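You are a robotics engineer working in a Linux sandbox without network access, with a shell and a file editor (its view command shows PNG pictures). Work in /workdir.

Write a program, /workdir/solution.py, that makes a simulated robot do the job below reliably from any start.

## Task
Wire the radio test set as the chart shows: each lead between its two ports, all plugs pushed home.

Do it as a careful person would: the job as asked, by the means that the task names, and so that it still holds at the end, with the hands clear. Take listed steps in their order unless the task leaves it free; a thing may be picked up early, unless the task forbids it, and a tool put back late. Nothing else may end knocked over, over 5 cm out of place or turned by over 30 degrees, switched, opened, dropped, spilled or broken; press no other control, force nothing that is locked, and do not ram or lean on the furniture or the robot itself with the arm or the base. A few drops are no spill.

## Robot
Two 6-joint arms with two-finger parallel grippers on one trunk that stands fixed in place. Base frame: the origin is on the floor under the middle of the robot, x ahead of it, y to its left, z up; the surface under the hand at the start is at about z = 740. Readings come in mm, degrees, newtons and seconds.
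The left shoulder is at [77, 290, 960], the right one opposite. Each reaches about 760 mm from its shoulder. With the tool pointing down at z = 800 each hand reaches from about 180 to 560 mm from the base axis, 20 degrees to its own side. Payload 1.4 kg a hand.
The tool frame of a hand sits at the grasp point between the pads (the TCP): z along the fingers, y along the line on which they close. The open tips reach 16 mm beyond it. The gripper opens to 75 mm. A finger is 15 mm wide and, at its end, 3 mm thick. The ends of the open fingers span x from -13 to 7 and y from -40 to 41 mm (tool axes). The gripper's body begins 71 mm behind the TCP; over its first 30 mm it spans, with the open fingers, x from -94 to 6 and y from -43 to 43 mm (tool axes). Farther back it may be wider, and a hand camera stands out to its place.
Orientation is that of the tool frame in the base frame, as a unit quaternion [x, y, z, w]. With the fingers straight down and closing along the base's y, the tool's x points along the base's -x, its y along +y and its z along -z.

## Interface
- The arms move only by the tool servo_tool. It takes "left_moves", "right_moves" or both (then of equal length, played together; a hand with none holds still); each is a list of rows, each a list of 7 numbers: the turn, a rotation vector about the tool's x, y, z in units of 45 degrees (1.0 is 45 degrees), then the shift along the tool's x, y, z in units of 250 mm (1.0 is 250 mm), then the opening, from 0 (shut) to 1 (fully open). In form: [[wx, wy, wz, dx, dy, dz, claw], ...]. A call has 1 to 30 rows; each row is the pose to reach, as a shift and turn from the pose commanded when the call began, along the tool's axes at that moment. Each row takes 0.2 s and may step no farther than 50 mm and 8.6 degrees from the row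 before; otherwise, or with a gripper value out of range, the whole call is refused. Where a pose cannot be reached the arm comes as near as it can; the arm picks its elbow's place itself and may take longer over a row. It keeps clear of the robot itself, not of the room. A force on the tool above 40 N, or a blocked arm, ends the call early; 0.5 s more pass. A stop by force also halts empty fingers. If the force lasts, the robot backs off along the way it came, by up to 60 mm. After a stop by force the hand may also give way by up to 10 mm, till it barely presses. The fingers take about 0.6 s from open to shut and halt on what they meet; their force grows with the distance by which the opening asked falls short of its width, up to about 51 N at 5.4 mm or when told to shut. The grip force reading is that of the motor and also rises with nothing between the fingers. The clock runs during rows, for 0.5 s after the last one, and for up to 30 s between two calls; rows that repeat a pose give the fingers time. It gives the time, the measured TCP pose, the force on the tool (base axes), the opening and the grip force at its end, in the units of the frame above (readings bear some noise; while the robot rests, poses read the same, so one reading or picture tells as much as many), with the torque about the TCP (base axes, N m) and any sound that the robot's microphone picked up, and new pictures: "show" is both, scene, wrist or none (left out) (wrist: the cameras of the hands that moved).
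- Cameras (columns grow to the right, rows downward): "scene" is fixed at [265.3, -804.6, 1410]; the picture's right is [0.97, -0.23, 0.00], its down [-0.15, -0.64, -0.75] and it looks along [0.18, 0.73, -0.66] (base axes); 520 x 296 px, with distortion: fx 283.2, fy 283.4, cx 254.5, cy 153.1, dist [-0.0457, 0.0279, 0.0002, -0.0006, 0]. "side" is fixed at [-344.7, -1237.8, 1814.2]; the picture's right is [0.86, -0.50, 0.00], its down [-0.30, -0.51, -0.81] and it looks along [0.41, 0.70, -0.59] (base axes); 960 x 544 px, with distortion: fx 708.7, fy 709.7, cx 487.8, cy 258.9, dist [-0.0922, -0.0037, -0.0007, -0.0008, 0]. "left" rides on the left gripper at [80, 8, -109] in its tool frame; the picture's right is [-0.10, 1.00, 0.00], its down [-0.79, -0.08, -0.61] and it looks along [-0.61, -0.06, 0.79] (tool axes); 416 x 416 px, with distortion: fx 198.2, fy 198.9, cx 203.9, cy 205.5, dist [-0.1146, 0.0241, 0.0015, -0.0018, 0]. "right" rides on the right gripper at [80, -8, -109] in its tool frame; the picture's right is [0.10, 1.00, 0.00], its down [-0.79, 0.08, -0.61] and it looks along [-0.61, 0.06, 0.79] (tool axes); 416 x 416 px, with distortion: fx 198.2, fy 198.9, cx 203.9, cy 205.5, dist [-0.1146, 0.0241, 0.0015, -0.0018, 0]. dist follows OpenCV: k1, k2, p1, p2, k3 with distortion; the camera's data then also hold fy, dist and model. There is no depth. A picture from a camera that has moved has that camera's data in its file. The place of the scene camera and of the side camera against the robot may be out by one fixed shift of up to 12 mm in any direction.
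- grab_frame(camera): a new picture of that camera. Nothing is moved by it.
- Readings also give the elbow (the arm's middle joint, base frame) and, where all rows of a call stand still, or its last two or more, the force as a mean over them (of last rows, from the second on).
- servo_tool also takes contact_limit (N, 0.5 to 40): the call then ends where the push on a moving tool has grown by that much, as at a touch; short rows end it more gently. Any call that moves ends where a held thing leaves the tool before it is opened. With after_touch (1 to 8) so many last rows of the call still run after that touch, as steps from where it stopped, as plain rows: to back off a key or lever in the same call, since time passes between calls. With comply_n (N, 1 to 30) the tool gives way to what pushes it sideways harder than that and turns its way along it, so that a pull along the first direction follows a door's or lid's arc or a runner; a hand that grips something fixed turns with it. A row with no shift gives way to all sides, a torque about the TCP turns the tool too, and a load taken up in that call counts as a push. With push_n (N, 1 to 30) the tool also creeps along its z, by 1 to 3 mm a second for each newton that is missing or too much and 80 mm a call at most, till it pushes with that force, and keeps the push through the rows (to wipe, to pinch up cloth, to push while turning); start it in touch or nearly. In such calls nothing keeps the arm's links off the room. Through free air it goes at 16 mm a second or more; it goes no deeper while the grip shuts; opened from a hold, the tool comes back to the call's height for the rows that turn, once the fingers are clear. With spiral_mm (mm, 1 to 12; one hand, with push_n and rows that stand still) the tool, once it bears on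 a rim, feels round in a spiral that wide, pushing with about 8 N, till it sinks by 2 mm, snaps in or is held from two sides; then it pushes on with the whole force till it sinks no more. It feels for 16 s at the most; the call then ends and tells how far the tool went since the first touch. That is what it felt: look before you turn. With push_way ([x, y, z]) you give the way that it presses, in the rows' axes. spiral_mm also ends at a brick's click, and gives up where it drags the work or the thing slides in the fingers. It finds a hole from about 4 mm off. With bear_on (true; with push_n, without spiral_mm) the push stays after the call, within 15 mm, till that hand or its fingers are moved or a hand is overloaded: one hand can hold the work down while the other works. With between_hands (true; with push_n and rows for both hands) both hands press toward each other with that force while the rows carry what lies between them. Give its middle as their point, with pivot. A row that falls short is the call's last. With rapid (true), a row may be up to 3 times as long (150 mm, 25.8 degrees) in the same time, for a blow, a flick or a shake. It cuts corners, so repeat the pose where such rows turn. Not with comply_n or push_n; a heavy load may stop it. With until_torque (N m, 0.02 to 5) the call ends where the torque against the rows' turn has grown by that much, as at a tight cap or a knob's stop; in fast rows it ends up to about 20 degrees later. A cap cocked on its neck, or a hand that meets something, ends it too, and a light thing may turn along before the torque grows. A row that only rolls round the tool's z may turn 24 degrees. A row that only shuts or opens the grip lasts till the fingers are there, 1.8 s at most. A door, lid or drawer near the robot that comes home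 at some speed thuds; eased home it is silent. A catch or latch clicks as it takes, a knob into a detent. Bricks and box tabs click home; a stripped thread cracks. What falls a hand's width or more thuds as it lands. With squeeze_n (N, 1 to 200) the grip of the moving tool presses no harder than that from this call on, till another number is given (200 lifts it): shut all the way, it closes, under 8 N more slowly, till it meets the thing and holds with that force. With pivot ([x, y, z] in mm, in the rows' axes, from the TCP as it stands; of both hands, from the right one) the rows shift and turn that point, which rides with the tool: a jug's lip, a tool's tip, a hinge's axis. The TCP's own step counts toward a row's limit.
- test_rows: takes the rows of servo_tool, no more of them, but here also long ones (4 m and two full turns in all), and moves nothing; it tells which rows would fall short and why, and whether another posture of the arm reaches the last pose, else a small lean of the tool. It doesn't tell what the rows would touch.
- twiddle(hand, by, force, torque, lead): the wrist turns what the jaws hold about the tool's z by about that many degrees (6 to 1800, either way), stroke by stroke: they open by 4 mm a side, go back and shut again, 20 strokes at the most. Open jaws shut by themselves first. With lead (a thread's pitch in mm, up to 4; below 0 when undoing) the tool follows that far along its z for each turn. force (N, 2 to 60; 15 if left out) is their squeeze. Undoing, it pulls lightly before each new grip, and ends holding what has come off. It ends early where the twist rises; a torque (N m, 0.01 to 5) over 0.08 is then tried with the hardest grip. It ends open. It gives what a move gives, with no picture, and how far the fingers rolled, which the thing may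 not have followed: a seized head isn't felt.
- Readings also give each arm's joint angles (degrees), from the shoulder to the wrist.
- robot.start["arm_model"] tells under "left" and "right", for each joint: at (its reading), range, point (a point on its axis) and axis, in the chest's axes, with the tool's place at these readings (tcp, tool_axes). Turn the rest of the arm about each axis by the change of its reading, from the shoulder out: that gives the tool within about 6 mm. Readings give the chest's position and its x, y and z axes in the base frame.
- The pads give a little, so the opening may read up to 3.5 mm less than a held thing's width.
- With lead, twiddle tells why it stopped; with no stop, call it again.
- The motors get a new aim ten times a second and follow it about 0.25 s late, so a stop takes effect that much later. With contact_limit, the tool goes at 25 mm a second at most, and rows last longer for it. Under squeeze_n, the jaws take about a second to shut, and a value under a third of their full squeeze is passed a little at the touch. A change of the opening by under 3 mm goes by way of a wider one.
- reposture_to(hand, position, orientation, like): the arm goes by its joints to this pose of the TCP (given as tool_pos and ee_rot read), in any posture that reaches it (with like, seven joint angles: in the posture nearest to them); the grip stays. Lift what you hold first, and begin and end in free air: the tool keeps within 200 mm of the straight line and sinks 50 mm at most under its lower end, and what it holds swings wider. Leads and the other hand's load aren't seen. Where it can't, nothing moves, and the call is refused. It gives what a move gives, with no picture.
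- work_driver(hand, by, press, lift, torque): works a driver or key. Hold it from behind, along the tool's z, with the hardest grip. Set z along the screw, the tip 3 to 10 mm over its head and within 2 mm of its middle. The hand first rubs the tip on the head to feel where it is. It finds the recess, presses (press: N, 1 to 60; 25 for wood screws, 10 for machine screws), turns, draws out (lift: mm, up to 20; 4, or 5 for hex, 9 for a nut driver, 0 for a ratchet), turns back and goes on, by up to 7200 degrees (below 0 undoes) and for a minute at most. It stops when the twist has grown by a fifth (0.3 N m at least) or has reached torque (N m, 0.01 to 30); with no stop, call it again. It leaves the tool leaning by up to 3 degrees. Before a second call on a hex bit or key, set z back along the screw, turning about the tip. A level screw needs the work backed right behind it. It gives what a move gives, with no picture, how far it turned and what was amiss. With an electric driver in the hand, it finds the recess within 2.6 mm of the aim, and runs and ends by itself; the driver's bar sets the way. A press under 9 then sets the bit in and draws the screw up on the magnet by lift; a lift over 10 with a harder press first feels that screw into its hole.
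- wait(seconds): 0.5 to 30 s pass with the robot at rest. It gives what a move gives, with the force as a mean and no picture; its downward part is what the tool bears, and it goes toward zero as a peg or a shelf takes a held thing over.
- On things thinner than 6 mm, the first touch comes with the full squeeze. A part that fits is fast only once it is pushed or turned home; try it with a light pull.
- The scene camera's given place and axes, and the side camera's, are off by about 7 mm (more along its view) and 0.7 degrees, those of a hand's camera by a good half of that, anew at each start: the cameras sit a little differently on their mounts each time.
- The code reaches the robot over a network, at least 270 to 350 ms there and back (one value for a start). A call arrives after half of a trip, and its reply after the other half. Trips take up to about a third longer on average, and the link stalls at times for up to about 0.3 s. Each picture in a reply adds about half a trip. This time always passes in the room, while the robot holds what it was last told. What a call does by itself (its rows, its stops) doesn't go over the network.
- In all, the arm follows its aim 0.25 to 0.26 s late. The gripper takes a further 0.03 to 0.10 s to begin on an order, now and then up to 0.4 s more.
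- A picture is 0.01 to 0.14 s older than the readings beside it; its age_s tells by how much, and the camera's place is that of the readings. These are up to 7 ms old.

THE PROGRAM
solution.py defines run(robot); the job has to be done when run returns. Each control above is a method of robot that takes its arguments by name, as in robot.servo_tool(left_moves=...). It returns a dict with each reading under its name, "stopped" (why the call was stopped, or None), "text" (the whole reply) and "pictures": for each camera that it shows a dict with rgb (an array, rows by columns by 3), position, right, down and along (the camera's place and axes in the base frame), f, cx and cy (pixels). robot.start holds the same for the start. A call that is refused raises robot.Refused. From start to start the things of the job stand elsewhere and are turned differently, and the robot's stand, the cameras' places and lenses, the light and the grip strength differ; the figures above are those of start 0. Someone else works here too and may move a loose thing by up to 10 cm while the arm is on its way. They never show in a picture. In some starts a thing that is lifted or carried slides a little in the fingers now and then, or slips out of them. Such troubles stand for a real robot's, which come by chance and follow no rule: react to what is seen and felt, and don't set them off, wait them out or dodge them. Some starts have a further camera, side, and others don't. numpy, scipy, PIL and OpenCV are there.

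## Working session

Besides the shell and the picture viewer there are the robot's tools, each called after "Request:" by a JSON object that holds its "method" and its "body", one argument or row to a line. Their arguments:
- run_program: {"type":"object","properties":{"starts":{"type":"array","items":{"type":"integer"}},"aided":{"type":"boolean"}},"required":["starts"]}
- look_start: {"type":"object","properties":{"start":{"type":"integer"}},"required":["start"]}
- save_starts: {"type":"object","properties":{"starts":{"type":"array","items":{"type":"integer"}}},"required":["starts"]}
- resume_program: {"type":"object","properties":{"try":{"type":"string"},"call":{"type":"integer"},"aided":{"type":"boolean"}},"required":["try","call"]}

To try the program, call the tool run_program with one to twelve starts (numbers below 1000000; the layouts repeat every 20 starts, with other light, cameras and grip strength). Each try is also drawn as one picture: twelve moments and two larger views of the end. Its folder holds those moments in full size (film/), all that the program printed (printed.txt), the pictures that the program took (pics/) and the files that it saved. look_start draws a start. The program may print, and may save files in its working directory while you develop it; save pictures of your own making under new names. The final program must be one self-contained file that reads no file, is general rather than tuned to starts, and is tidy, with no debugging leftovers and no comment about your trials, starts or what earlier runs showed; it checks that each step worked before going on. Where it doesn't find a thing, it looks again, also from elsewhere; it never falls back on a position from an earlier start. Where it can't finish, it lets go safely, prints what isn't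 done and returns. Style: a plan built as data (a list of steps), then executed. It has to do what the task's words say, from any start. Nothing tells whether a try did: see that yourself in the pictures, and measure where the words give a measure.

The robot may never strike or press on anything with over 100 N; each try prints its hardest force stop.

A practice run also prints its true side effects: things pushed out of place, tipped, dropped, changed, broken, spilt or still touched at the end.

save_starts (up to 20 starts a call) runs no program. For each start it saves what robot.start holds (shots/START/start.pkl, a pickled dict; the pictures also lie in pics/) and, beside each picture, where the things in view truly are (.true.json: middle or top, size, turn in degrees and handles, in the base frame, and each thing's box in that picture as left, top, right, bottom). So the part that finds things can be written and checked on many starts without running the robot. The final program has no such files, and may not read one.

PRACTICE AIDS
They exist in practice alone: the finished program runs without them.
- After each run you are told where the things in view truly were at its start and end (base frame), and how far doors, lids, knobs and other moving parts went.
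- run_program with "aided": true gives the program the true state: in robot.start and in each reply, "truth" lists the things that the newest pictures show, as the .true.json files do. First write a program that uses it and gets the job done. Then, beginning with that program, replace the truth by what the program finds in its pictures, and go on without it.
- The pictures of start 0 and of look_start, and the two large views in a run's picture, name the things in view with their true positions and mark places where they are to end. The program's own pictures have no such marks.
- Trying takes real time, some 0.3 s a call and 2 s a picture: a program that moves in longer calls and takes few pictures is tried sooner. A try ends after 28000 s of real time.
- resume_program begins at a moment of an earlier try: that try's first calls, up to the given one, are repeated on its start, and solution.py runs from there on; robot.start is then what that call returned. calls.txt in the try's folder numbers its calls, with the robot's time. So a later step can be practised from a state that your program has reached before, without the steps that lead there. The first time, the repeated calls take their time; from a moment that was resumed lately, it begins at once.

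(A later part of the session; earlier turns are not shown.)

```bash
cd /workdir && ls && wc -l src/*.py solution.py && cat build.sh && ls runs | tail -20
```

```text
build.sh
dev
main.py
mont.py
pics
runs
shots
solution.py
src
start0
v
   211 src/1_model.py
   440 src/2_vision.py
   397 src/3_arm.py
   631 src/4_job.py
  1724 solution.py
  3403 total
#!/bin/bash
# build.sh [job file] : development build with notes and the recorder; build.sh final : the plain program
cd /workdir
if [ "$1" = final ]; then cat src/1_model.py src/2_vision.py src/3_arm.py src/4_job.py | grep -v '# dev$' > solution.py
else cat src/1_model.py src/2_vision.py src/3_arm.py src/4_job.py dev/notes.py $1 > main.py; cat main.py dev/wrap.py > solution.py; fi
python -c "import solution"
014_start0
015_start0
015_start1
015_start2
015_start3
015_start4
015_start5
015_start6
015_start7
016_start0
017_start0
018_start10
018_start11
018_start12
018_start13
018_start14
018_start15
018_start8
018_start9
019_start16
```

```bash
cd /workdir && cat src/4_job.py
```

```text
# ------------------------------------------------------------------ ways to take a plug

WORK_LEAN = 48.0    # with this lean the camera clears the mat and the fingers clear a unit's face
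WORK = hand_pose((-14, 0, 9.6), 0, WORK_LEAN)   # the hand on a plug that it is to plug in
FINGERTIP = (0, 0, 16)
FINGER_SIDE = np.array([(x, 0, z) for z in range(16, -36, -1) for x in np.linspace(-6 - .75 * (16 - z), 6, 12)])
SPRING = 48.0       # by so many degrees at most a cable turns its plug back when that is let go
DROOP = 1.2         # by so many degrees a plug's nose hangs down in the fingers


@dataclass(frozen=True)
class Grip:
    name: tuple
    cost: float         # for its awkwardness and for what is in the fingers' way
    spot: np.ndarray    # the place taken, in the plug's frame
    hand: np.ndarray    # the hand's pose in the plug's frame
    width: float        # of what it takes
    span: tuple         # from where to where about the spot the fingers would catch a hanging lead
    retreat: float = 0.0    # how far the plug is drawn back from under a lead before it is lifted

    @property
    def final(self):
        return self.name[0] == "work"


def finger_span(lean, height):
    """From where to where about its tip a finger reaches below some height."""
    xs, _, zs = carry(hand_pose(lean=lean), FINGER_SIDE - FINGERTIP).T
    xs = xs[zs < zs.min() + height]
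    return xs.min() - 3, xs.max() + 3


def obstruction(around, spot, lean, width, span, rise=0.0):
    """A cost for what lies or hangs where the open fingers come down."""
    frame = around.plug @ spot
    return (3 * around.area(around.low, frame, *finger_span(lean, 4), width + 12, 3) * (.1 if rise else 1)
            + 3 * around.area(around.tall, frame, *finger_span(lean, 16), width + 18, 12)
            + 3 * around.hung(frame, *span, width + 11) + .45 * around.hung(frame, *finger_span(lean, 28), width + 24))


def working_grips(around):
    """The ways to take a plug for plugging it in."""
    spot, span = pose((-2, 0, 0)), (-11, 9)
    cost, over_nose = obstruction(around, spot, WORK_LEAN, 16, span), around.hung(around.plug, 7, 28, 16)
    return [Grip(("work", retreat), cost + more, spot, WORK, 16, span, retreat)
            for retreat, more in ((0, 3 * over_nose), (35, 10 + .3 * over_nose))]


def shifting_grips(around):
    """The ways to take a plug, by its body or its cable, for moving it to a better place."""
    spots = [(f"body {x}", pose((x, 0, 0)), 16, abs(x)) for x in (0, 7, -7)]
    for k, frame in enumerate(around.cable[1:]):
        frame = inverse(around.plug) @ frame
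        spots.append((f"cable {k}", pose((*frame[:2, 3], 0), heading(frame)), 4.5, 40 + 6 * k))
    grips = []
    for (name, frame, width, cost), lean, turn in product(spots, (4, 18, 33, 48), (0, 180)):
        spot, span = frame @ pose(yaw=turn), finger_span(lean, 18)
        hand = spot @ hand_pose(lean=lean) @ pose((0, 0, -16))
        lowest = PLUG_Z + carry(hand, FINGER_SIDE)[:, 2].min()
        for rise in (0, 3.5) if width == 16 and lean < 20 else (0,):
            awkwardness = 45 + cost + abs(lean - 15) / 3 + turn / 9 + 5 * rise
            grips.append(Grip((name, lean, turn, rise), awkwardness + obstruction(around, spot, lean, width, span, rise),
                              spot, shifted(hand, (0, 0, MAT_Z + 1.4 + rise - lowest)), width, span))
    return grips


def level(plug):
    return pose((*plug[:2, 3], PLUG_Z), heading(plug))


def hover(hand):
    return shifted(hand @ pose((0, 0, -8)), (0, 0, 30))


# ------------------------------------------------------------------ the work

AIMS = ((0, 3.5), (0, 5), (1.7, 5), (-1.7, 5), (0, 2), (0, 7))    # where to feel for a port: to its left and above it
PUSHES = ((15, 0), (21, 2.5))   # newtons, and the degrees by which the plug is rocked meanwhile
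CARRY_Z = MAT_Z + 64    # a hand at this height takes a plug over the other leads
LEAD_REACH = 335.0  # how far from its port a lead's other plug can lie
OVERHUNG = .4       # a plug that a lead will hang over more nearly than this is moved beforehand
GRASPS = 7          # for one plug, before the others get their turn
ROUNDS = 7


class Job:
    """The steps of the work. Each tells whether it went well."""

    def __init__(self, robot):
        self.scene = Scene()
        self.arms = {side: Arm(robot, side, self.scene) for side in ("left", "right")}
        self.parked = set()
        self.loose = {colour: [] for colour in CHART}   # where loose plugs were last seen
        self.pressed = set()    # the ports whose plugs have been pushed in again
        self.crowding = Counter()   # how much the second lead lies in the way of the first one's plugs

    # -- getting about

    def clearance(self, hand):
        return self.scene.clearance(carry(hand, HAND))

    def can_go(self, arm, hand, spare=8.0):
        """Whether a hand gets to a pose and keeps clear of the units there, with some millimetres to spare."""
        return (arm.placed and not meets_stand(hand, spare - 20)
                and self.clearance(hand) > 3 + spare and arm.reaches(hand, spare))

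    def arms_for(self, y, habit=120):
        """The arms, the nearer first; the one at work counts as so much nearer."""
        return sorted(self.arms.values(), key=lambda arm: abs(arm.points[0, 1] - y) + habit * (arm.side in self.parked))

    def arms_at(self, colour, port):
        """The arms that can plug into a port."""
        seat = self.seat(colour, port)
        return [arm for arm in self.arms_for(seat[1, 3], 30) if arm.placed and
                all(arm.reaches(seat @ pose((x, 0, 0), 0, tilt) @ WORK) for x, tilt in ((12, 0), (-23, 9)))]

    def seat(self, colour, port):
        return self.scene.port(port) @ pose((-SHAPES[colour].shoulder, 0, 0))

    def travel(self, arm, goal, **options):
        """Move the empty hand, over the units if need be and with the other arm out of the way."""
        for other in self.arms:
            if other != arm.side:
                self.park(other)
        self.parked.discard(arm.side)
        return arm.move(*self.route(arm.tool, goal), **options)

    def route(self, start, goal):
        needed = min(12, self.clearance(start) - 1, self.clearance(goal) - 1)
        for lift in (None, 0, 30, 70, 120):
            way = [start, goal]
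            if lift is not None:
                z = max(start[2, 3], goal[2, 3]) + lift
                way[1:1] = [shifted(end, (-.3 * (z - end[2, 3]), 0, z - end[2, 3])) for end in way if z > end[2, 3]]
            if all(self.clearance(hand) > needed for a, b in zip(way, way[1:]) for hand in line(a, b, 12)):
                break
        return way[1:]

    def park(self, side):
        arm = self.arms[side]
        rest = hand_pose((310, np.sign(arm.points[0, 1]) * 470, 960), 0, 10)
        for _ in range(2):
            if side not in self.parked:
                arm.move(*self.route(arm.tool, rest), rest=0)
                if gap(arm.tool, rest) < 60:
                    self.parked.add(side)
        return side in self.parked

    def look_down(self, spot, heights=(825, 890)):
        """A view from above of a spot on the mat, or None if no hand gets there."""
        for back, lean in ((5, 5), (45, 15), (-45, 0), (100, 30)):
            for z in heights:
                hand = hand_pose((spot[0] - back, spot[1], z + lean), 0, lean)
                for arm in self.arms_for(spot[1]):
                    if self.can_go(arm, hand):
                        arm.claw = JAW
                        self.travel(arm, hand, show="wrist")
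                        return arm.look()
        return None

    # -- finding things

    def survey(self, side):
        """Find the units, and from them and its own fingers where this hand truly is."""
        arm, scene, out = self.arms[side], self.scene, 1 if side == "left" else -1
        wanted = {"switch", "analyser" if out > 0 else "chamber"}
        views = []
        for x, y, z, yaw in ((370, 170, 850, 0), (370, 350, 850, -15), (370, 10, 850, 10),
                             (350, 90, 880, 0), (380, 260, 830, -25), (350, 430, 880, 0), (350, -60, 880, 0)):
            if len(views) >= 3 and arm.placed and wanted <= set(scene.found):
                break
            self.travel(arm, hand_pose((x, out * y - 20, z), out * yaw, 40), rest=3, show="wrist")
            views.append(arm.picture())
            if len(views) == 3:
                arm.tool_in_camera = find_tool(views, arm.tool_in_camera, arm.opening)
            for view in views if len(views) >= 3 else []:
                if view.hand is None or len(view.agreeing) < 2:
                    arm.predict(view)
                    for name in UNITS:
                        if not arm.placed or name not in scene.found:
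                            scene.search(view, name, not scene.found)
                    if arm.placed:
                        scene.learn(view, (7, 4))
        note(arm, "survey", side, [len(view.agreeing) for view in views], scene.found, scene.state[-9:])  # dev
        return arm.placed and wanted <= set(scene.found)

    def take_stock(self):
        """Note the loose plugs, and which leads lie in the way of which."""
        for y in (-320, -100, 100, 320):
            view = self.look_down(carry(self.scene.face("switch"), (-115, y, 0)), (875, 830))
            for colour in CHART if view else ():
                for plug in self.sightings(view, colour, .55):
                    if len(self.loose[colour]) < 2 and all(gap(plug, other) > 25 for other in self.loose[colour]):
                        self.loose[colour].append(plug)
                        around = Surroundings(view, colour, plug)
                        for other, mask in around.leads.items():
                            self.crowding[colour, other] += min(around.area(mask, plug, -15, 10, 36, 3) / 40, 1)
        note(None, "stock", {c: [brief(p) for p in self.loose[c]] for c in CHART}, {k: round(v, 1) for k, v in self.crowding.items() if v > .1})  # dev
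        return all(len(plugs) == 2 for plugs in self.loose.values())

    def sightings(self, view, colour, least):
        """The loose plugs of a lead in a view, the surest first."""
        seats = [self.seat(colour, port) for port in CHART[colour] if port in self.scene.plugged]
        found = sorted(find_plugs(view, colour, self.scene.on_mat), key=lambda each: -each[1])
        view.fits = [round(float(fit), 2) for _, fit in found]  # dev
        return [level(plug) for plug, fit in found if fit > least and
                all(gap(plug, seat) < 470 and np.linalg.norm(view.project(plug[:3, 3]) - view.project(seat[:3, 3])) > 10
                    for seat in seats)][:2 - len(seats)]

    def pick_out(self, colour, port):
        """Of a lead's loose plugs, the one that goes to this port without crossing the cable."""
        outer = max if port == CHART[colour][0] else min
        return outer(self.loose[colour], key=lambda plug: plug[1, 3], default=None)

    def locate(self, colour, port):
        """Find the plug for a port and what lies about it, searching the mat if it is not where it was."""
        seats = [self.seat(colour, end)[:3, 3] for end in CHART[colour] if end in self.scene.plugged]
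        middle = np.mean([self.scene.port(end)[:3, 3] for end in CHART[colour]], axis=0) - (100, 0, 0)
        spots = [carry(self.scene.face("switch"), (x, y, 0)) for x in (-70, -190) for y in range(-480, 481, 160)]
        spots = sorted((spot for spot in spots if all(np.linalg.norm(spot - seat) < 430 for seat in seats)),
                       key=lambda spot: np.linalg.norm(spot - middle))
        for tries in range(len(spots) + 3):
            plug = self.pick_out(colour, port)
            if plug is None and not spots:
                break
            spot = spots.pop(0) if plug is None else plug[:3, 3]
            view = self.look_down(spot, (825, 890) if plug is not None else (875, 830))
            seen = self.sightings(view, colour, .45 if tries < 3 else .33) if view else []
            if view and plug is not None and all(gap(plug, new) > 45 for new in seen):
                partly_hidden, fit = fit_plug(view, colour, plug, ON_MAT, 4)
                seen += [level(partly_hidden)] if fit > .3 else []
                view.fits.append(("again", round(float(fit), 2)))  # dev
            unseen = [old for old in self.loose[colour]
                      if np.linalg.norm(old[:2, 3] - spot[:2]) > 130 and all(gap(old, new) > 45 for new in seen)]
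            self.loose[colour] = (seen + unseen)[:2 - len(seats)]
            plug = self.pick_out(colour, port)
            view and note(view.arm, "locate", len(view.agreeing), view.fits, [brief(p) for p in self.loose[colour]])  # dev
            if any(plug is new for new in seen) and (np.linalg.norm(plug[:2, 3] - spot[:2]) < 50 or tries > 3):
                return Surroundings(view, colour, plug, self.strung())
        return None

    # -- taking a plug and laying it down

    def choose_grip(self, around, colour, port, tried, coming=()):
        """The best cost, arm and grip, and the place to move the plug to if it isn't plugged in at once."""
        def cost_of(grip):
            return grip.cost + 40 * tried[grip.name] + 25 * tried["moves"] * (not grip.final)

        plugging = self.arms_at(colour, port)
        choices, places = [], None
        for grip in sorted(shifting_grips(around) + ([] if coming else working_grips(around)), key=cost_of):
            cost, hand = cost_of(grip), around.plug @ grip.hand
            if len(choices) >= 10 or any(choice[0] <= cost for choice in choices):
                break
            stations = hand, hover(hand), hover(around.plug @ pose((-grip.retreat, 0, 0)) @ grip.hand)
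            arm = next((arm for arm in (plugging if grip.final else self.arms_for(hand[1, 3]))
                        if all(self.can_go(arm, station, 0) for station in stations)), None)
            if arm and grip.final:
                choices.append((cost, arm, grip, None))
            elif arm:
                places = places or self.clear_places(around, colour, port, plugging, coming)
                ways = [(cost + more + self.hindrance(around, grip, place), place) for more, place in places]
                for total, place in sorted(ways, key=lambda way: way[0]):
                    if self.can_carry(arm, grip, around.plug, place):
                        choices.append((total, arm, grip, place))
                        break
        return min(choices, key=lambda choice: choice[0], default=None)

    def clear_places(self, around, colour, port, plugging, coming):
        """Places near by, with their costs, where a plug would come to lie free and handy for plugging in."""
        plug, target = around.plug, self.scene.port(port)
        tether = [self.scene.port(end) for end in CHART[colour] if end in self.scene.plugged]
        anchor = carry(around.cable[-1], (10 * len(around.cable) - 80, 0, 0))
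        turn = wrapped(heading(target) - heading(plug))
< truncated lines 275-351 >
...ool)
        elif not arm.move(*way, shifted(hand, (0, 0, 1)), pace=16 if grip.final else 10, touch=True):
            place = level(arm.tool @ inverse(grip.hand))
        self.loose[colour].append(place)
        self.let_go(arm, grip.width + 10)

    def clear(self, colour, coming):
        """Move a lead's plugs from where the first of the leads that come before it is going to hang."""
        def overhung(plug):
            return self.overhang(coming[:1], plug) > OVERHUNG

        for port, plug in self.awaited(colour).items():
            if plug is not None and plug is self.pick_out(colour, port) and overhung(plug):
                note(None, "== clear", colour, port, coming)  # dev
                around = self.locate(colour, port)
                choice = around and overhung(around.plug) and self.choose_grip(around, colour, port, Counter(), coming)
                if choice and choice[0] < 400 and not overhung(choice[3]):
                    cost, arm, grip, place = choice
                    note(arm, "grip", arm.side, grip.name, round(grip.cost), round(cost), "work", 0, brief(place))  # dev
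                    if self.take(arm, colour, around.plug, grip) is not None:
                        self.lay_down(arm, colour, grip, place)
        return True

    # -- plugging in

    @staticmethod
    def in_hand(view, colour, held):
        """The plug's pose in the tool's frame, set right by a picture."""
        view.sort_colours(.4)
        guess = view.pose @ view.arm.tool_in_camera @ held
        rolled = guess @ pose(roll=30 if SHAPES[colour] is HEX and view.opening < 13.4 else 0)
        plug, fit = fit_plug(view, colour, rolled, (.5, .7, 2.5, 3, 1, 1), 5, True)
        up = carry(inverse(guess), plug[:3, 3])[2]
        note(view.arm, "in hand", round(float(fit), 2), round(float(up), 1))  # dev
        return held @ pose((0, 0, up - np.clip(up / 2, -1, 1))) if fit > .33 else held

    def plug_in(self, arm, colour, port, grip, held):
        """Bring the held plug to its port, feel for the hole and push it home."""
        scene, shape = self.scene, SHAPES[colour]

        def goal(depth, left=0.0, up=0.0, tilt=shape.tilt):
            """The hand's pose with the plug's tip so far inside the port."""
            return scene.port(port) @ pose((depth, left, up), 0, tilt) @ pose((-shape.tip, 0, 0)) @ inverse(held)

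        def tip():
            return carry(inverse(scene.port(port)) @ arm.tool @ held, (shape.tip, 0, 0))

        back = np.clip(50 - scene.room(arm.tool[None, :3, 3])[0], 0, 15) + 15 * (tip()[0] > -35)
        drawn = arm.tool @ held @ pose((-max(back, grip.retreat), 0, 0)) @ inverse(held)
        lifted = shifted(drawn, (0, 0, 4 if grip.retreat else 12))
        high = shifted(lifted, (-back / 2, 0, max(0, CARRY_Z - lifted[2, 3])))
        going = arm.move(lifted, high, *self.route(high, goal(-32, 0, 22)), goal(-14, 0, 5), pace=22, show="wrist")
        drifts, lack = [0.0], 0.0   # how far the tip slid sideways, and by how much it fell short of the hole's height
        for left, up in AIMS:
            if not going or arm.opening < 9:
                break
            view = arm.look()
            held = self.in_hand(view, colour, held)
            note(arm, "standoff", view.agreeing.count(port[0]), tip())  # dev
            left, up = left - np.mean(drifts), max(up - lack, 0)
            arm.settle(goal(-4, left, up), carry(held, (shape.tip, 0, 0)), (2.5, .7, 1.5), 4)
            depth, first_left, first_up = tip()
            note(arm, "ready", tip())  # dev
            # Pressed on the face above the port, the tip slides down with the soft wrist till the hole takes it.
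            steps = np.arange(1.5, 7.6 + max(up, 4) - depth, 1.5)
            arm.follow([shifted(arm.tool, step * scene.port(port)[:3, 0]) for step in steps], touch=True, idle=.25)
            depth, left, up = tip()
            note(arm, "probe", tip())  # dev
            if up > -4.5 and self.push_home(arm, lambda depth, tilt: goal(depth, left, up, tilt), shape, depth, shape.tilt):
                return True
            drifts.append((left - first_left) * np.clip(first_up / max(first_up - up, 1), 0, 1))
            lack = up + 1 if up > 2 else 0.0
            depth, left, up = tip()
            if depth < 4:   # the tip is on the face, which tells how far it stands out of the fingers
                held = held @ pose((np.clip(.5 - depth, -2, 3), 0, 0))
            popped = scene.popped
            going = arm.move(goal(-6, left, up), goal(-14, 0, 5), pace=4, show="wrist")
            scene.popped = popped
        return False

    def push_home(self, arm, goal, shape, depth, tilt, pushes=PUSHES):
        """Level the plug under a light push, then push till it is heard to snap in."""
        way = (goal(0, -6) @ inverse(WORK))[:3, 0]
        home = shape.tip - shape.shoulder + 1
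        rows = [(goal(depth + 1, tilt * share), 5) for share in (.75, .5, .25, 0)]
        for force, rocking in pushes:
            rows += [(goal(home, 0), force * share) for share in (.45, .65, .85)]
            rows += [(goal(home, rocking * side), force) for side in (1, 1, -1, -1, 0)]
            rows += [(goal(home, 0), force * share) for share in (.7, .35, .1, 0)]
            arm.follow([hand for hand, _ in rows], pushes=[way * push for _, push in rows], touch=True, rest=1)
            note(arm, "push", arm.heard, rel(goal(home, 0) @ inverse(WORK), arm.tool @ inverse(WORK)))  # dev
            if "snap" in arm.heard:
                return True
            if arm.opening < 9 or gap(arm.tool, goal(home, 0)) > 10:
                break
            rows = []
        return False

    def connect(self, colour, port):
        """Get one plug of a lead into its port, moving it clear of other things first if need be."""
        tried = Counter()
        for _ in range(GRASPS):
            if max(arm.reply["clock"] for arm in self.arms.values()) > 1400: return False  # dev
            around = self.locate(colour, port)
            choice = around and self.choose_grip(around, colour, port, tried)
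            if choice is None:
                return False
            cost, arm, grip, place = choice
            note(arm, "grip", arm.side, grip.name, round(grip.cost), round(cost), "work", round(min(g.cost for g in working_grips(around))), place is not None and brief(place))  # dev
            tried[grip.name] += 1
            held = self.take(arm, colour, around.plug, grip)
            if held is None:
                continue
            if not grip.final:
                tried["moves"] += 1
            elif self.plug_in(arm, colour, port, grip, held):
                self.scene.plugged.add(port)
                self.let_go(arm)
                return True
            else:
                place = around.plug @ pose((-grip.retreat, 0, 0))
            self.lay_down(arm, colour, grip, place)
        return False

    # -- checking the work

    def seated(self, view, colour, port):
        """How far a view shows a plug to stand out beyond its seat and how askew, or None if it shows none there."""
        seat = self.seat(colour, port)
        guesses = [seat @ pose((-out, 0, 0), roll=roll) for out in (0, 5) for roll in (0, 30)]
        plug, fit = max((fit_plug(view, colour, guess, (5, 2, .7, 10, 2, 6), 4) for guess in guesses),
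                        key=lambda each: each[1])
        plug = inverse(seat) @ plug
        note(view.arm, "seat", colour, port, round(float(fit), 2), np.r_[-plug[0, 3], heading(plug)])  # dev
        return (-plug[0, 3], abs(heading(plug))) if fit > .4 and abs(plug[1, 3]) < 7 else None

    def open_port(self, view, port):
        name, label = port
        hole = (0, UNITS[name].offset(label), PORT_HEIGHT)
        return any(np.allclose(point, hole) for _, point, _ in find_marks(view, name, self.scene.face(name), 3))

    def inspect(self):
        """Look at all ports. A plug that stands out or askew is pushed in again; one that is gone is to be done anew.

        Tells whether all was found in order.
        """
        scene = self.scene
        popped, scene.popped = scene.popped, False
        due = {port: colour for colour, ports in CHART.items() for port in ports}
        standing, empty = {}, set()
        groups = [(name, unit.ports[k:k + 3]) for name, unit in UNITS.items() for k in range(0, len(unit.ports), 3)]
        for name, labels in sorted(groups, key=lambda group: scene.port((group[0], group[1][1]))[1, 3]):
            for shift in ((-42, 0, 0), (-70, 45, 0), (-70, -45, 0)):
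                ports = [(name, label) for label in labels if (name, label) not in {*standing, *empty}]
                view = ports and self.look_down(carry(scene.port((name, labels[1])), shift))
                for port in ports if view else ():
                    if self.open_port(view, port):
                        empty.add(port)
                    elif (found := self.seated(view, due[port], port)) is not None:
                        standing[port] = found
        doubtful = [port for port, (out, askew) in standing.items() if out > 3.5 or port not in scene.plugged
                    or (port not in self.pressed and (out > 1.2 or askew > 4.5))]
        scene.plugged = set(standing) if popped else (scene.plugged - empty) | set(standing)
        for port in doubtful:
            self.pressed.add(port)
            if not self.press(due[port], port, standing[port][0]):
                scene.plugged.discard(port)
        return not (doubtful or self.open_ports())

    def press(self, colour, port, out):
        """Take a plug where it sticks in its port and push. Tells whether it is home then."""
        shape, done = SHAPES[colour], False
        home = shape.tip - shape.shoulder

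        def goal(depth, tilt=0.0):
            return self.seat(colour, port) @ pose((depth - home, 0, 0), 0, tilt) @ WORK

        for arm in self.arms_at(colour, port)[:1]:
            arm.claw = JAW
            self.travel(arm, hover(goal(home - out)), show="wrist")
            arm.look()
            arm.settle(shifted(goal(home - out), (0, 0, 15)), FINGERTIP, (3, 1.5, 4), 12)
            arm.settle(goal(home - out), FINGERTIP, (2, 1.2, 1.5))
            arm.grip(0)
            note(arm, "PRESS", colour, port, arm.opening, arm.miss(goal(home - out), FINGERTIP))  # dev
            if arm.opening > 9:
                done = self.push_home(arm, goal, shape, home - out, 0, PUSHES if out > 3.5 else PUSHES[:1]) or out < 3.5
            self.let_go(arm)
        return done

    # -- the plan

    def bow(self, colour):
        """The line, from left to right, in which a lead hangs once it is plugged in."""
        a, b = (self.scene.port(port)[:2, 3] for port in CHART[colour])
        angle = np.linspace(0, np.pi, 30)[:, None]
        return (a + b) / 2 + (a - b) / 2 * np.cos(angle) + np.abs(np.sin(angle)) ** .7 * (-137, 0)

    def overhang(self, leads, plug):
        """How nearly any of some leads will hang over a plug: from 0 to 1."""
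        distances = [np.linalg.norm(self.bow(colour) - carry(plug, (4, 0, 0))[:2], axis=1).min() for colour in leads]
        return np.exp(-(min(distances, default=np.inf) / 33) ** 2)

    def encloses(self, leads, frame):
        """Whether a place lies within the bow of any of some leads."""
        x, y = frame[:2, 3]
        return any(np.interp(y, bow[::-1, 1], bow[::-1, 0], np.inf, np.inf) < x for bow in map(self.bow, leads))

    def strung(self):
        return [colour for colour, ports in CHART.items() if self.scene.plugged & set(ports)]

    def open_ports(self):
        return [(colour, port) for colour, ports in CHART.items() for port in ports if port not in self.scene.plugged]

    def awaited(self, colour):
        """A lead's open ports in the order of work, each with where its plug should lie by then, if that is known."""
        plugs = {port: self.pick_out(colour, port) for port in CHART[colour] if port not in self.scene.plugged}
        if len(self.loose[colour]) < 2:
            return plugs
        # Begin with the end that drags the other one least astray.
        outward = {port: sign * (self.scene.port(port)[1, 3] - plugs[port][1, 3]) for sign, port in zip((1, -1), plugs)}
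        first, second = sorted(plugs, key=outward.get, reverse=bool(min(outward.values()) < -40))
        end, trailing = self.scene.port(first), plugs[second]
        if gap(end, trailing) > LEAD_REACH:
            trailing = shifted(trailing, (end - trailing)[:3, 3] * (1 - LEAD_REACH / gap(end, trailing)))
        return {first: plugs[first], second: trailing}

    def wiring_plan(self):
        """The steps for the open ports, in the order in which the leads are least in each other's way."""
        leads = {colour: self.awaited(colour) for colour, _ in self.open_ports()}
        trouble = {(first, later): self.crowding[first, later]
                   + sum(self.overhang([first], plug) for plug in leads[later].values() if plug is not None)
                   for first, later in permutations(leads, 2)}
        order = min(permutations(leads), key=lambda order: sum(map(trouble.get, combinations(order, 2))))
        steps = []
        for k, colour in enumerate(order):
            steps += [("clear", order[later], order[k:later]) for later in range(k + 1, len(order))]
            steps += [("connect", colour, port) for port in leads[colour]]
        return steps + [("inspect",)]

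    def execute(self, plan):
        """Carry out the steps, and give those that failed."""
        failed = []
        for step in plan:
            step[0] == "clear" or note(None, "==", *step)  # dev
            if not getattr(self, step[0])(*step[1:]):
                note(None, "FAILED", *step)  # dev
                failed.append(step)
        return failed

    def release(self, side):
        """Leave whatever a hand still holds on the mat."""
        arm = self.arms[side]
        if arm.claw == 0:
            back = shifted(arm.tool, (-40, 0, 0))
            arm.move(back, shifted(back, (0, 0, MAT_Z + 20 - back[2, 3])), pace=10, touch=True)
            self.let_go(arm)
        return arm.opening > 9


SURVEY = [("survey", "left"), ("survey", "right")]
WITHDRAW = [("release", "left"), ("release", "right"), ("park", "left"), ("park", "right")]


def run(robot):
    job = Job(robot)
    try:
        job.execute(job.execute(SURVEY))
        if len(job.scene.found) == len(UNITS):
            job.execute([("take_stock",)])
            for _ in range(ROUNDS):
                if not job.execute(job.wiring_plan()):
                    break
    except robot.Refused as refusal:
        print("The robot refused a move:", refusal)
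    for step in job.execute(WITHDRAW):
        print("Not done:", *step)
    for colour, (unit, label) in job.open_ports():
        print(f"Not done: the {colour} lead is not in the {unit}'s port {label}.")
    if not job.open_ports():
        print("All six leads are plugged in.")
```

Request:
{"method": "run_program", "body": {
  "starts": [16,17,18,19,13,10,2,5],
  "aided": true
}}

```text
start 16: the program ran to its end; ended at 1356 s after 461 calls; force stops 1, the hardest at 40 N; side effects: none; picture: runs/020_start16/film.png
truly, at the start (base frame, mm): yellow lead middle [406.0, 173.0, 743.0]; yellow plug middle [503.0, 242.0, 747.0], turned -76.0 degrees; yellow plug middle [526.0, 159.0, 747.0], turned -76.0 degrees; red lead middle [347.0, -73.0, 743.0]; red plug middle [452.0, -21.0, 747.0], turned -85.0 degrees; red plug middle [460.0, -106.0, 747.0], turned -86.0 degrees; blue lead middle [326.0, 346.0, 743.0]; blue plug middle [430.0, 400.0, 747.0], turned -84.0 degrees; blue plug middle [439.0, 314.0, 747.0], turned -84.0 degrees; orange lead middle [429.0, -517.0, 743.0]; orange plug middle [505.0, -427.0, 747.0], turned -61.0 degrees; orange plug middle [546.0, -502.0, 747.0], turned -61.0 degrees; white lead middle [367.0, -99.0, 744.0]; white plug middle [479.0, -58.0, 747.0], turned -92.0 degrees; white plug middle [473.0, -144.0, 747.0], turned -91.0 degrees; black lead middle [246.0, -177.0, 744.0]
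truly, at the end (base frame, mm): yellow lead middle [423.0, 221.0, 753.0]; yellow plug middle [517.0, 345.0, 770.0], turned -90.0 degrees; yellow plug middle [517.0, 100.0, 770.0], turned -90.0 degrees; red lead middle [422.0, 169.0, 756.0]; red plug middle [515.0, 290.0, 770.0], turned -90.0 degrees; red plug middle [515.0, 48.0, 770.0], turned -91.0 degrees; blue lead middle [422.0, 115.0, 754.0]; blue plug middle [515.0, 235.0, 770.0], turned -90.0 degrees; blue plug middle [515.0, -4.0, 770.0], turned -91.0 degrees; orange lead middle [436.0, -170.0, 770.0]; orange plug middle [513.0, -57.0, 770.0], turned -85.0 degrees; orange plug middle [515.0, -294.0, 770.0], turned -93.0 degrees; white lead middle [431.0, -235.0, 754.0]; white plug middle [515.0, -108.0, 770.0], turned -90.0 degrees; white plug middle [515.0, -350.0, 770.0], turned -90.0 degrees; black lead middle [441.0, -256.0, 753.0]
All six leads are plugged in.
calls 461 pics 130 real 1748 in calls 1575

start 17: the program ran to its end; ended at 995 s after 343 calls; force stops 0; side effects: none; picture: runs/020_start17/film.png
truly, at the start (base frame, mm): yellow lead middle [311.0, -42.0, 744.0]; yellow plug middle [397.0, 42.0, 747.0], turned -67.0 degrees; yellow plug middle [431.0, -37.0, 747.0], turned -67.0 degrees; red lead middle [266.0, -103.0, 743.0]; red plug middle [348.0, -16.0, 747.0], turned -65.0 degrees; red plug middle [382.0, -95.0, 747.0], turned -66.0 degrees; blue lead middle [242.0, 212.0, 743.0]; blue plug middle [333.0, 286.0, 747.0], turned -72.0 degrees; blue plug middle [359.0, 204.0, 747.0], turned -72.0 degrees; orange lead middle [327.0, -589.0, 743.0]; orange plug middle [417.0, -513.0, 747.0], turned -71.0 degrees; orange plug middle [444.0, -595.0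, 747.0], turned -71.0 degrees; white lead middle [249.0, -197.0, 745.0]; white plug middle [357.0, -161.0, 747.0], turned -95.0 degrees; white plug middle [358.0, -251.0, 747.0], turned -96.0 degrees; black lead middle [343.0, -271.0, 743.0]
truly, at the end (base frame, mm): yellow lead middle [377.0, 106.0, 756.0]; yellow plug middle [468.0, 245.0, 770.0], turned -90.0 degrees; yellow plug middle [467.0, 0.0, 770.0], turned -90.0 degrees; red lead middle [373.0, 74.0, 754.0]; red plug middle [465.0, 190.0, 770.0], turned -89.0 degrees; red plug middle [465.0, -52.0, 770.0], turned -91.0 degrees; blue lead middle [377.0, 33.0, 758.0]; blue plug middle [465.0, 136.0, 770.0], turned -93.0 degrees; blue plug middle [465.0, -104.0, 770.0], turned -91.0 degrees; orange lead middle [390.0, -283.0, 767.0]; orange plug middle [465.0, -156.0, 770.0], turned -90.0 degrees; orange plug middle [465.0, -395.0, 770.0], turned -91.0 degrees; white lead middle [397.0, -331.0, 758.0]; white plug middle [465.0, -208.0, 770.0], turned -89.0 degrees; white plug middle [464.0, -449.0, 770.0], turned -94.0 degrees; black lead middle [384.0, -361.0, 756.0]
All six leads are plugged in.
calls 343 pics 83 real 1472 in calls 1377

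start 18: the program ran to its end; ended at 660 s after 234 calls; force stops 0; side effects: none; picture: runs/020_start18/film.png
truly, at the start (base frame, mm): yellow lead middle [333.0, 99.0, 743.0]; yellow plug middle [425.0, 175.0, 747.0], turned -72.0 degrees; yellow plug middle [453.0, 93.0, 747.0], turned -72.0 degrees; red lead middle [342.0, -24.0, 743.0]; red plug middle [445.0, 33.0, 747.0], turned -83.0 degrees; red plug middle [456.0, -52.0, 747.0], turned -83.0 degrees; blue lead middle [333.0, 332.0, 743.0]; blue plug middle [447.0, 301.0, 747.0], turned -126.0 degrees; blue plug middle [396.0, 232.0, 747.0], turned -126.0 degrees; orange lead middle [264.0, -430.0, 743.0]; orange plug middle [378.0, -403.0, 747.0], turned -98.0 degrees; orange plug middle [366.0, -488.0, 747.0], turned -98.0 degrees; white lead middle [332.0, -147.0, 743.0]; white plug middle [437.0, -94.0, 747.0], turned -84.0 degrees; white plug middle [445.0, -179.0, 747.0], turned -84.0 degrees; black lead middle [345.0, -298.0, 743.0]
truly, at the end (base frame, mm): yellow lead middle [423.0, 169.0, 753.0]; yellow plug middle [517.0, 295.0, 770.0], turned -90.0 degrees; yellow plug middle [517.0, 50.0, 770.0], turned -90.0 degrees; red lead middle [421.0, 122.0, 756.0]; red plug middle [515.0, 240.0, 770.0], turned -90.0 degrees; red plug middle [515.0, -1.0, 770.0], turned -93.0 degrees; blue lead middle [420.0, 67.0, 757.0]; blue plug middle [515.0, 185.0, 770.0], turned -90.0 degrees; blue plug middle [515.0, -54.0, 770.0], turned -93.0 degrees; orange lead middle [422.0, -230.0, 755.0]; orange plug middle [515.0, -106.0, 770.0], turned -89.0 degrees; orange plug middle [515.0, -345.0, 770.0], turned -90.0 degrees; white lead middle [422.0, -279.0, 754.0]; white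 plug middle [515.0, -158.0, 770.0], turned -90.0 degrees; white plug middle [515.0, -400.0, 770.0], turned -90.0 degrees; black lead middle [424.0, -325.0, 755.0]
All six leads are plugged in.
calls 234 pics 62 real 937 in calls 870

start 19: the program ran to its end; ended at 1374 s after 502 calls; force stops 1, the hardest at 40 N; side effects: none; picture: runs/020_start19/film.png
truly, at the start (base frame, mm): yellow lead middle [331.0, 64.0, 745.0]; yellow plug middle [445.0, 100.0, 747.0], turned -94.0 degrees; yellow plug middle [441.0, 14.0, 747.0], turned -93.0 degrees; red lead middle [321.0, -156.0, 743.0]; red plug middle [419.0, -90.0, 747.0], turned -78.0 degrees; red plug middle [436.0, -175.0, 747.0], turned -77.0 degrees; blue lead middle [326.0, 151.0, 743.0]; blue plug middle [393.0, 247.0, 747.0], turned -57.0 degrees; blue plug middle [441.0, 176.0, 747.0], turned -57.0 degrees; orange lead middle [382.0, -619.0, 743.0]; orange plug middle [485.0, -562.0, 747.0], turned -82.0 degrees; orange plug middle [496.0, -648.0, 747.0], turned -82.0 degrees; white lead middle [339.0, -237.0, 744.0]; white plug middle [454.0, -215.0, 747.0], turned -100.0 degrees; white plug middle [438.0, -300.0, 747.0], turned -101.0 degrees; black lead middle [318.0, -414.0, 743.0]
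truly, at the end (base frame, mm): yellow lead middle [423.0, 69.0, 753.0]; yellow plug middle [517.0, 195.0, 770.0], turned -90.0 degrees; yellow plug middle [517.0, -50.0, 770.0], turned -90.0 degrees; red lead middle [434.0, 13.0, 759.0]; red plug middle [515.0, 140.0, 770.0], turned -91.0 degrees; red plug middle [514.0, -102.0, 770.0], turned -90.0 degrees; blue lead middle [422.0, -41.0, 755.0]; blue plug middle [515.0, 85.0, 770.0], turned -90.0 degrees; blue plug middle [515.0, -154.0, 770.0], turned -92.0 degrees; orange lead middle [436.0, -323.0, 766.0]; orange plug middle [515.0, -445.0, 770.0], turned -91.0 degrees; orange plug middle [515.0, -206.0, 770.0], turned -89.0 degrees; white lead middle [455.0, -413.0, 766.0]; white plug middle [515.0, -258.0, 770.0], turned -90.0 degrees; white plug middle [514.0, -500.0, 770.0], turned -90.0 degrees; black lead middle [423.0, -427.0, 752.0]
All six leads are plugged in.
calls 502 pics 123 real 2038 in calls 1892

start 13: the program ran to its end; ended at 784 s after 276 calls; force stops 0; side effects: none; picture: runs/020_start13/film.png
truly, at the start (base frame, mm): yellow lead middle [297.0, 270.0, 743.0]; yellow plug middle [417.0, 280.0, 747.0], turned -106.0 degrees; yellow plug middle [393.0, 197.0, 747.0], turned -106.0 degrees; red lead middle [258.0, 126.0, 743.0]; red plug middle [378.0, 137.0, 747.0], turned -104.0 degrees; red plug middle [351.0, 60.0, 747.0], turned -105.0 degrees; blue lead middle [280.0, 405.0, 743.0]; blue plug middle [397.0, 418.0, 747.0], turned -105.0 degrees; blue plug middle [374.0, 335.0, 747.0], turned -105.0 degrees; orange lead middle [279.0, -220.0, 743.0]; orange plug middle [395.0, -201.0, 747.0], turned -102.0 degrees; orange plug middle [376.0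, -286.0, 747.0], turned -102.0 degrees; white lead middle [276.0, 10.0, 743.0]; white plug middle [394.0, 1.0, 747.0], turned -118.0 degrees; white plug middle [354.0, -75.0, 747.0], turned -116.0 degrees; black lead middle [344.0, -111.0, 743.0]
truly, at the end (base frame, mm): yellow lead middle [375.0, 261.0, 755.0]; yellow plug middle [468.0, 395.0, 770.0], turned -90.0 degrees; yellow plug middle [467.0, 150.0, 770.0], turned -90.0 degrees; red lead middle [373.0, 223.0, 756.0]; red plug middle [465.0, 340.0, 770.0], turned -90.0 degrees; red plug middle [465.0, 98.0, 770.0], turned -91.0 degrees; blue lead middle [376.0, 178.0, 754.0]; blue plug middle [465.0, 285.0, 770.0], turned -90.0 degrees; blue plug middle [465.0, 47.0, 770.0], turned -94.0 degrees; orange lead middle [373.0, -137.0, 754.0]; orange plug middle [465.0, -7.0, 770.0], turned -87.0 degrees; orange plug middle [465.0, -245.0, 770.0], turned -89.0 degrees; white lead middle [379.0, -182.0, 767.0]; white plug middle [465.0, -300.0, 770.0], turned -90.0 degrees; white plug middle [465.0, -59.0, 771.0], turned -87.0 degrees; black lead middle [373.0, -226.0, 753.0]
All six leads are plugged in.
calls 276 pics 76 real 1061 in calls 970

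start 10: the program ran to its end; ended at 710 s after 252 calls; force stops 0; side effects: none; picture: runs/020_start10/film.png
truly, at the start (base frame, mm): yellow lead middle [376.0, 139.0, 743.0]; yellow plug middle [477.0, 202.0, 747.0], turned -79.0 degrees; yellow plug middle [494.0, 118.0, 747.0], turned -79.0 degrees; red lead middle [361.0, -44.0, 743.0]; red plug middle [453.0, 12.0, 747.0], turned -69.0 degrees; red plug middle [484.0, -68.0, 747.0], turned -69.0 degrees; blue lead middle [261.0, 136.0, 744.0]; blue plug middle [331.0, 232.0, 747.0], turned -57.0 degrees; blue plug middle [377.0, 157.0, 747.0], turned -58.0 degrees; orange lead middle [316.0, -461.0, 743.0]; orange plug middle [430.0, -431.0, 747.0], turned -97.0 degrees; orange plug middle [420.0, -517.0, 747.0], turned -97.0 degrees; white lead middle [310.0, -140.0, 743.0]; white plug middle [423.0, -107.0, 747.0], turned -96.0 degrees; white plug middle [415.0, -193.0, 747.0], turned -96.0 degrees; black lead middle [307.0, -340.0, 743.0]
truly, at the end (base frame, mm): yellow lead middle [423.0, 173.0, 754.0]; yellow plug middle [518.0, 295.0, 770.0], turned -90.0 degrees; yellow plug middle [517.0, 50.0, 770.0], turned -91.0 degrees; red lead middle [423.0, 124.0, 755.0]; red plug middle [515.0, 240.0, 769.0], turned -89.0 degrees; red plug middle [515.0, -3.0, 770.0], turned -89.0 degrees; blue lead middle [422.0, 64.0, 756.0]; blue plug middle [515.0, 185.0, 769.0], turned -90.0 degrees; blue plug middle [515.0, -55.0, 770.0], turned -88.0 degrees; orange lead middle [421.0, -227.0, 755.0]; orange plug middle [515.0, -106.0, 770.0], turned -89.0 degrees; orange plug middle [515.0, -345.0, 770.0], turned -90.0 degrees; white lead middle [425.0, -287.0, 755.0]; white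 plug middle [515.0, -158.0, 770.0], turned -90.0 degrees; white plug middle [515.0, -400.0, 770.0], turned -89.0 degrees; black lead middle [445.0, -317.0, 759.0]
All six leads are plugged in.
calls 252 pics 69 real 954 in calls 872

start 2: the program ran to its end; ended at 1325 s after 417 calls; force stops 0; side effects: none; picture: runs/020_start2/film.png
truly, at the start (base frame, mm): yellow lead middle [280.0, 24.0, 743.0]; yellow plug middle [396.0, 56.0, 747.0], turned -95.0 degrees; yellow plug middle [388.0, -29.0, 747.0], turned -95.0 degrees; red lead middle [314.0, -200.0, 744.0]; red plug middle [424.0, -160.0, 747.0], turned -91.0 degrees; red plug middle [423.0, -247.0, 747.0], turned -95.0 degrees; blue lead middle [392.0, 234.0, 743.0]; blue plug middle [497.0, 287.0, 747.0], turned -85.0 degrees; blue plug middle [505.0, 201.0, 747.0], turned -85.0 degrees; orange lead middle [250.0, -413.0, 744.0]; orange plug middle [367.0, -405.0, 747.0], turned -107.0 degrees; orange plug middle [341.0, -487.0, 747.0], turned -107.0 degrees; white lead middle [356.0, -253.0, 743.0]; white plug middle [465.0, -208.0, 747.0], turned -89.0 degrees; white plug middle [466.0, -294.0, 747.0], turned -89.0 degrees; black lead middle [323.0, -395.0, 746.0]
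truly, at the end (base frame, mm): yellow lead middle [423.0, 72.0, 754.0]; yellow plug middle [518.0, 195.0, 770.0], turned -90.0 degrees; yellow plug middle [517.0, -50.0, 770.0], turned -91.0 degrees; red lead middle [476.0, 27.0, 747.0]; red plug middle [514.0, 139.0, 769.0], turned -86.0 degrees; red plug middle [613.0, 20.0, 747.0], turned -52.0 degrees; blue lead middle [422.0, -35.0, 754.0]; blue plug middle [515.0, 85.0, 770.0], turned -90.0 degrees; blue plug middle [515.0, -154.0, 770.0], turned -90.0 degrees; orange lead middle [421.0, -325.0, 755.0]; orange plug middle [515.0, -206.0, 770.0], turned -90.0 degrees; orange plug middle [515.0, -445.0, 770.0], turned -91.0 degrees; white lead middle [422.0, -381.0, 755.0]; white plug middle [515.0, -259.0, 770.0], turned -87.0 degrees; white plug middle [515.0, -500.0, 770.0], turned -90.0 degrees; black lead middle [434.0, -422.0, 754.0]
Not done: the red lead is not in the switch's port A.
calls 417 pics 163 real 1500 in calls 1335

start 5: the program ran to its end; ended at 957 s after 336 calls; force stops 4, the hardest at 47 N; side effects: none; picture: runs/020_start5/film.png
truly, at the start (base frame, mm): yellow lead middle [315.0, 184.0, 747.0]; yellow plug middle [430.0, 227.0, 747.0], turned -97.0 degrees; yellow plug middle [419.0, 142.0, 747.0], turned -97.0 degrees; red lead middle [290.0, -15.0, 743.0]; red plug middle [392.0, 43.0, 747.0], turned -82.0 degrees; red plug middle [404.0, -42.0, 747.0], turned -82.0 degrees; blue lead middle [231.0, 128.0, 743.0]; blue plug middle [301.0, 223.0, 747.0], turned -58.0 degrees; blue plug middle [347.0, 150.0, 747.0], turned -58.0 degrees; orange lead middle [339.0, -477.0, 743.0]; orange plug middle [435.0, -408.0, 747.0], turned -75.0 degrees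; orange plug middle [456.0, -491.0, 747.0], turned -75.0 degrees; white lead middle [272.0, -128.0, 743.0]; white plug middle [387.0, -104.0, 747.0], turned -99.0 degrees; white plug middle [373.0, -189.0, 747.0], turned -99.0 degrees; black lead middle [353.0, -253.0, 743.0]
truly, at the end (base frame, mm): yellow lead middle [375.0, 167.0, 753.0]; yellow plug middle [468.0, 295.0, 770.0], turned -90.0 degrees; yellow plug middle [467.0, 50.0, 770.0], turned -90.0 degrees; red lead middle [372.0, 121.0, 754.0]; red plug middle [465.0, 240.0, 770.0], turned -90.0 degrees; red plug middle [465.0, -2.0, 770.0], turned -91.0 degrees; blue lead middle [373.0, 61.0, 756.0]; blue plug middle [465.0, 185.0, 770.0], turned -90.0 degrees; blue plug middle [465.0, -54.0, 770.0], turned -90.0 degrees; orange lead middle [372.0, -236.0, 755.0]; orange plug middle [465.0, -107.0, 770.0], turned -89.0 degrees; orange plug middle [465.0, -345.0, 770.0], turned -90.0 degrees; white lead middle [372.0, -280.0, 753.0]; white plug middle [465.0, -158.0, 770.0], turned -90.0 degrees; white plug middle [465.0, -400.0, 770.0], turned -90.0 degrees; black lead middle [373.0, -327.0, 755.0]
All six leads are plugged in.
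calls 336 pics 94 real 1213 in calls 1089
```

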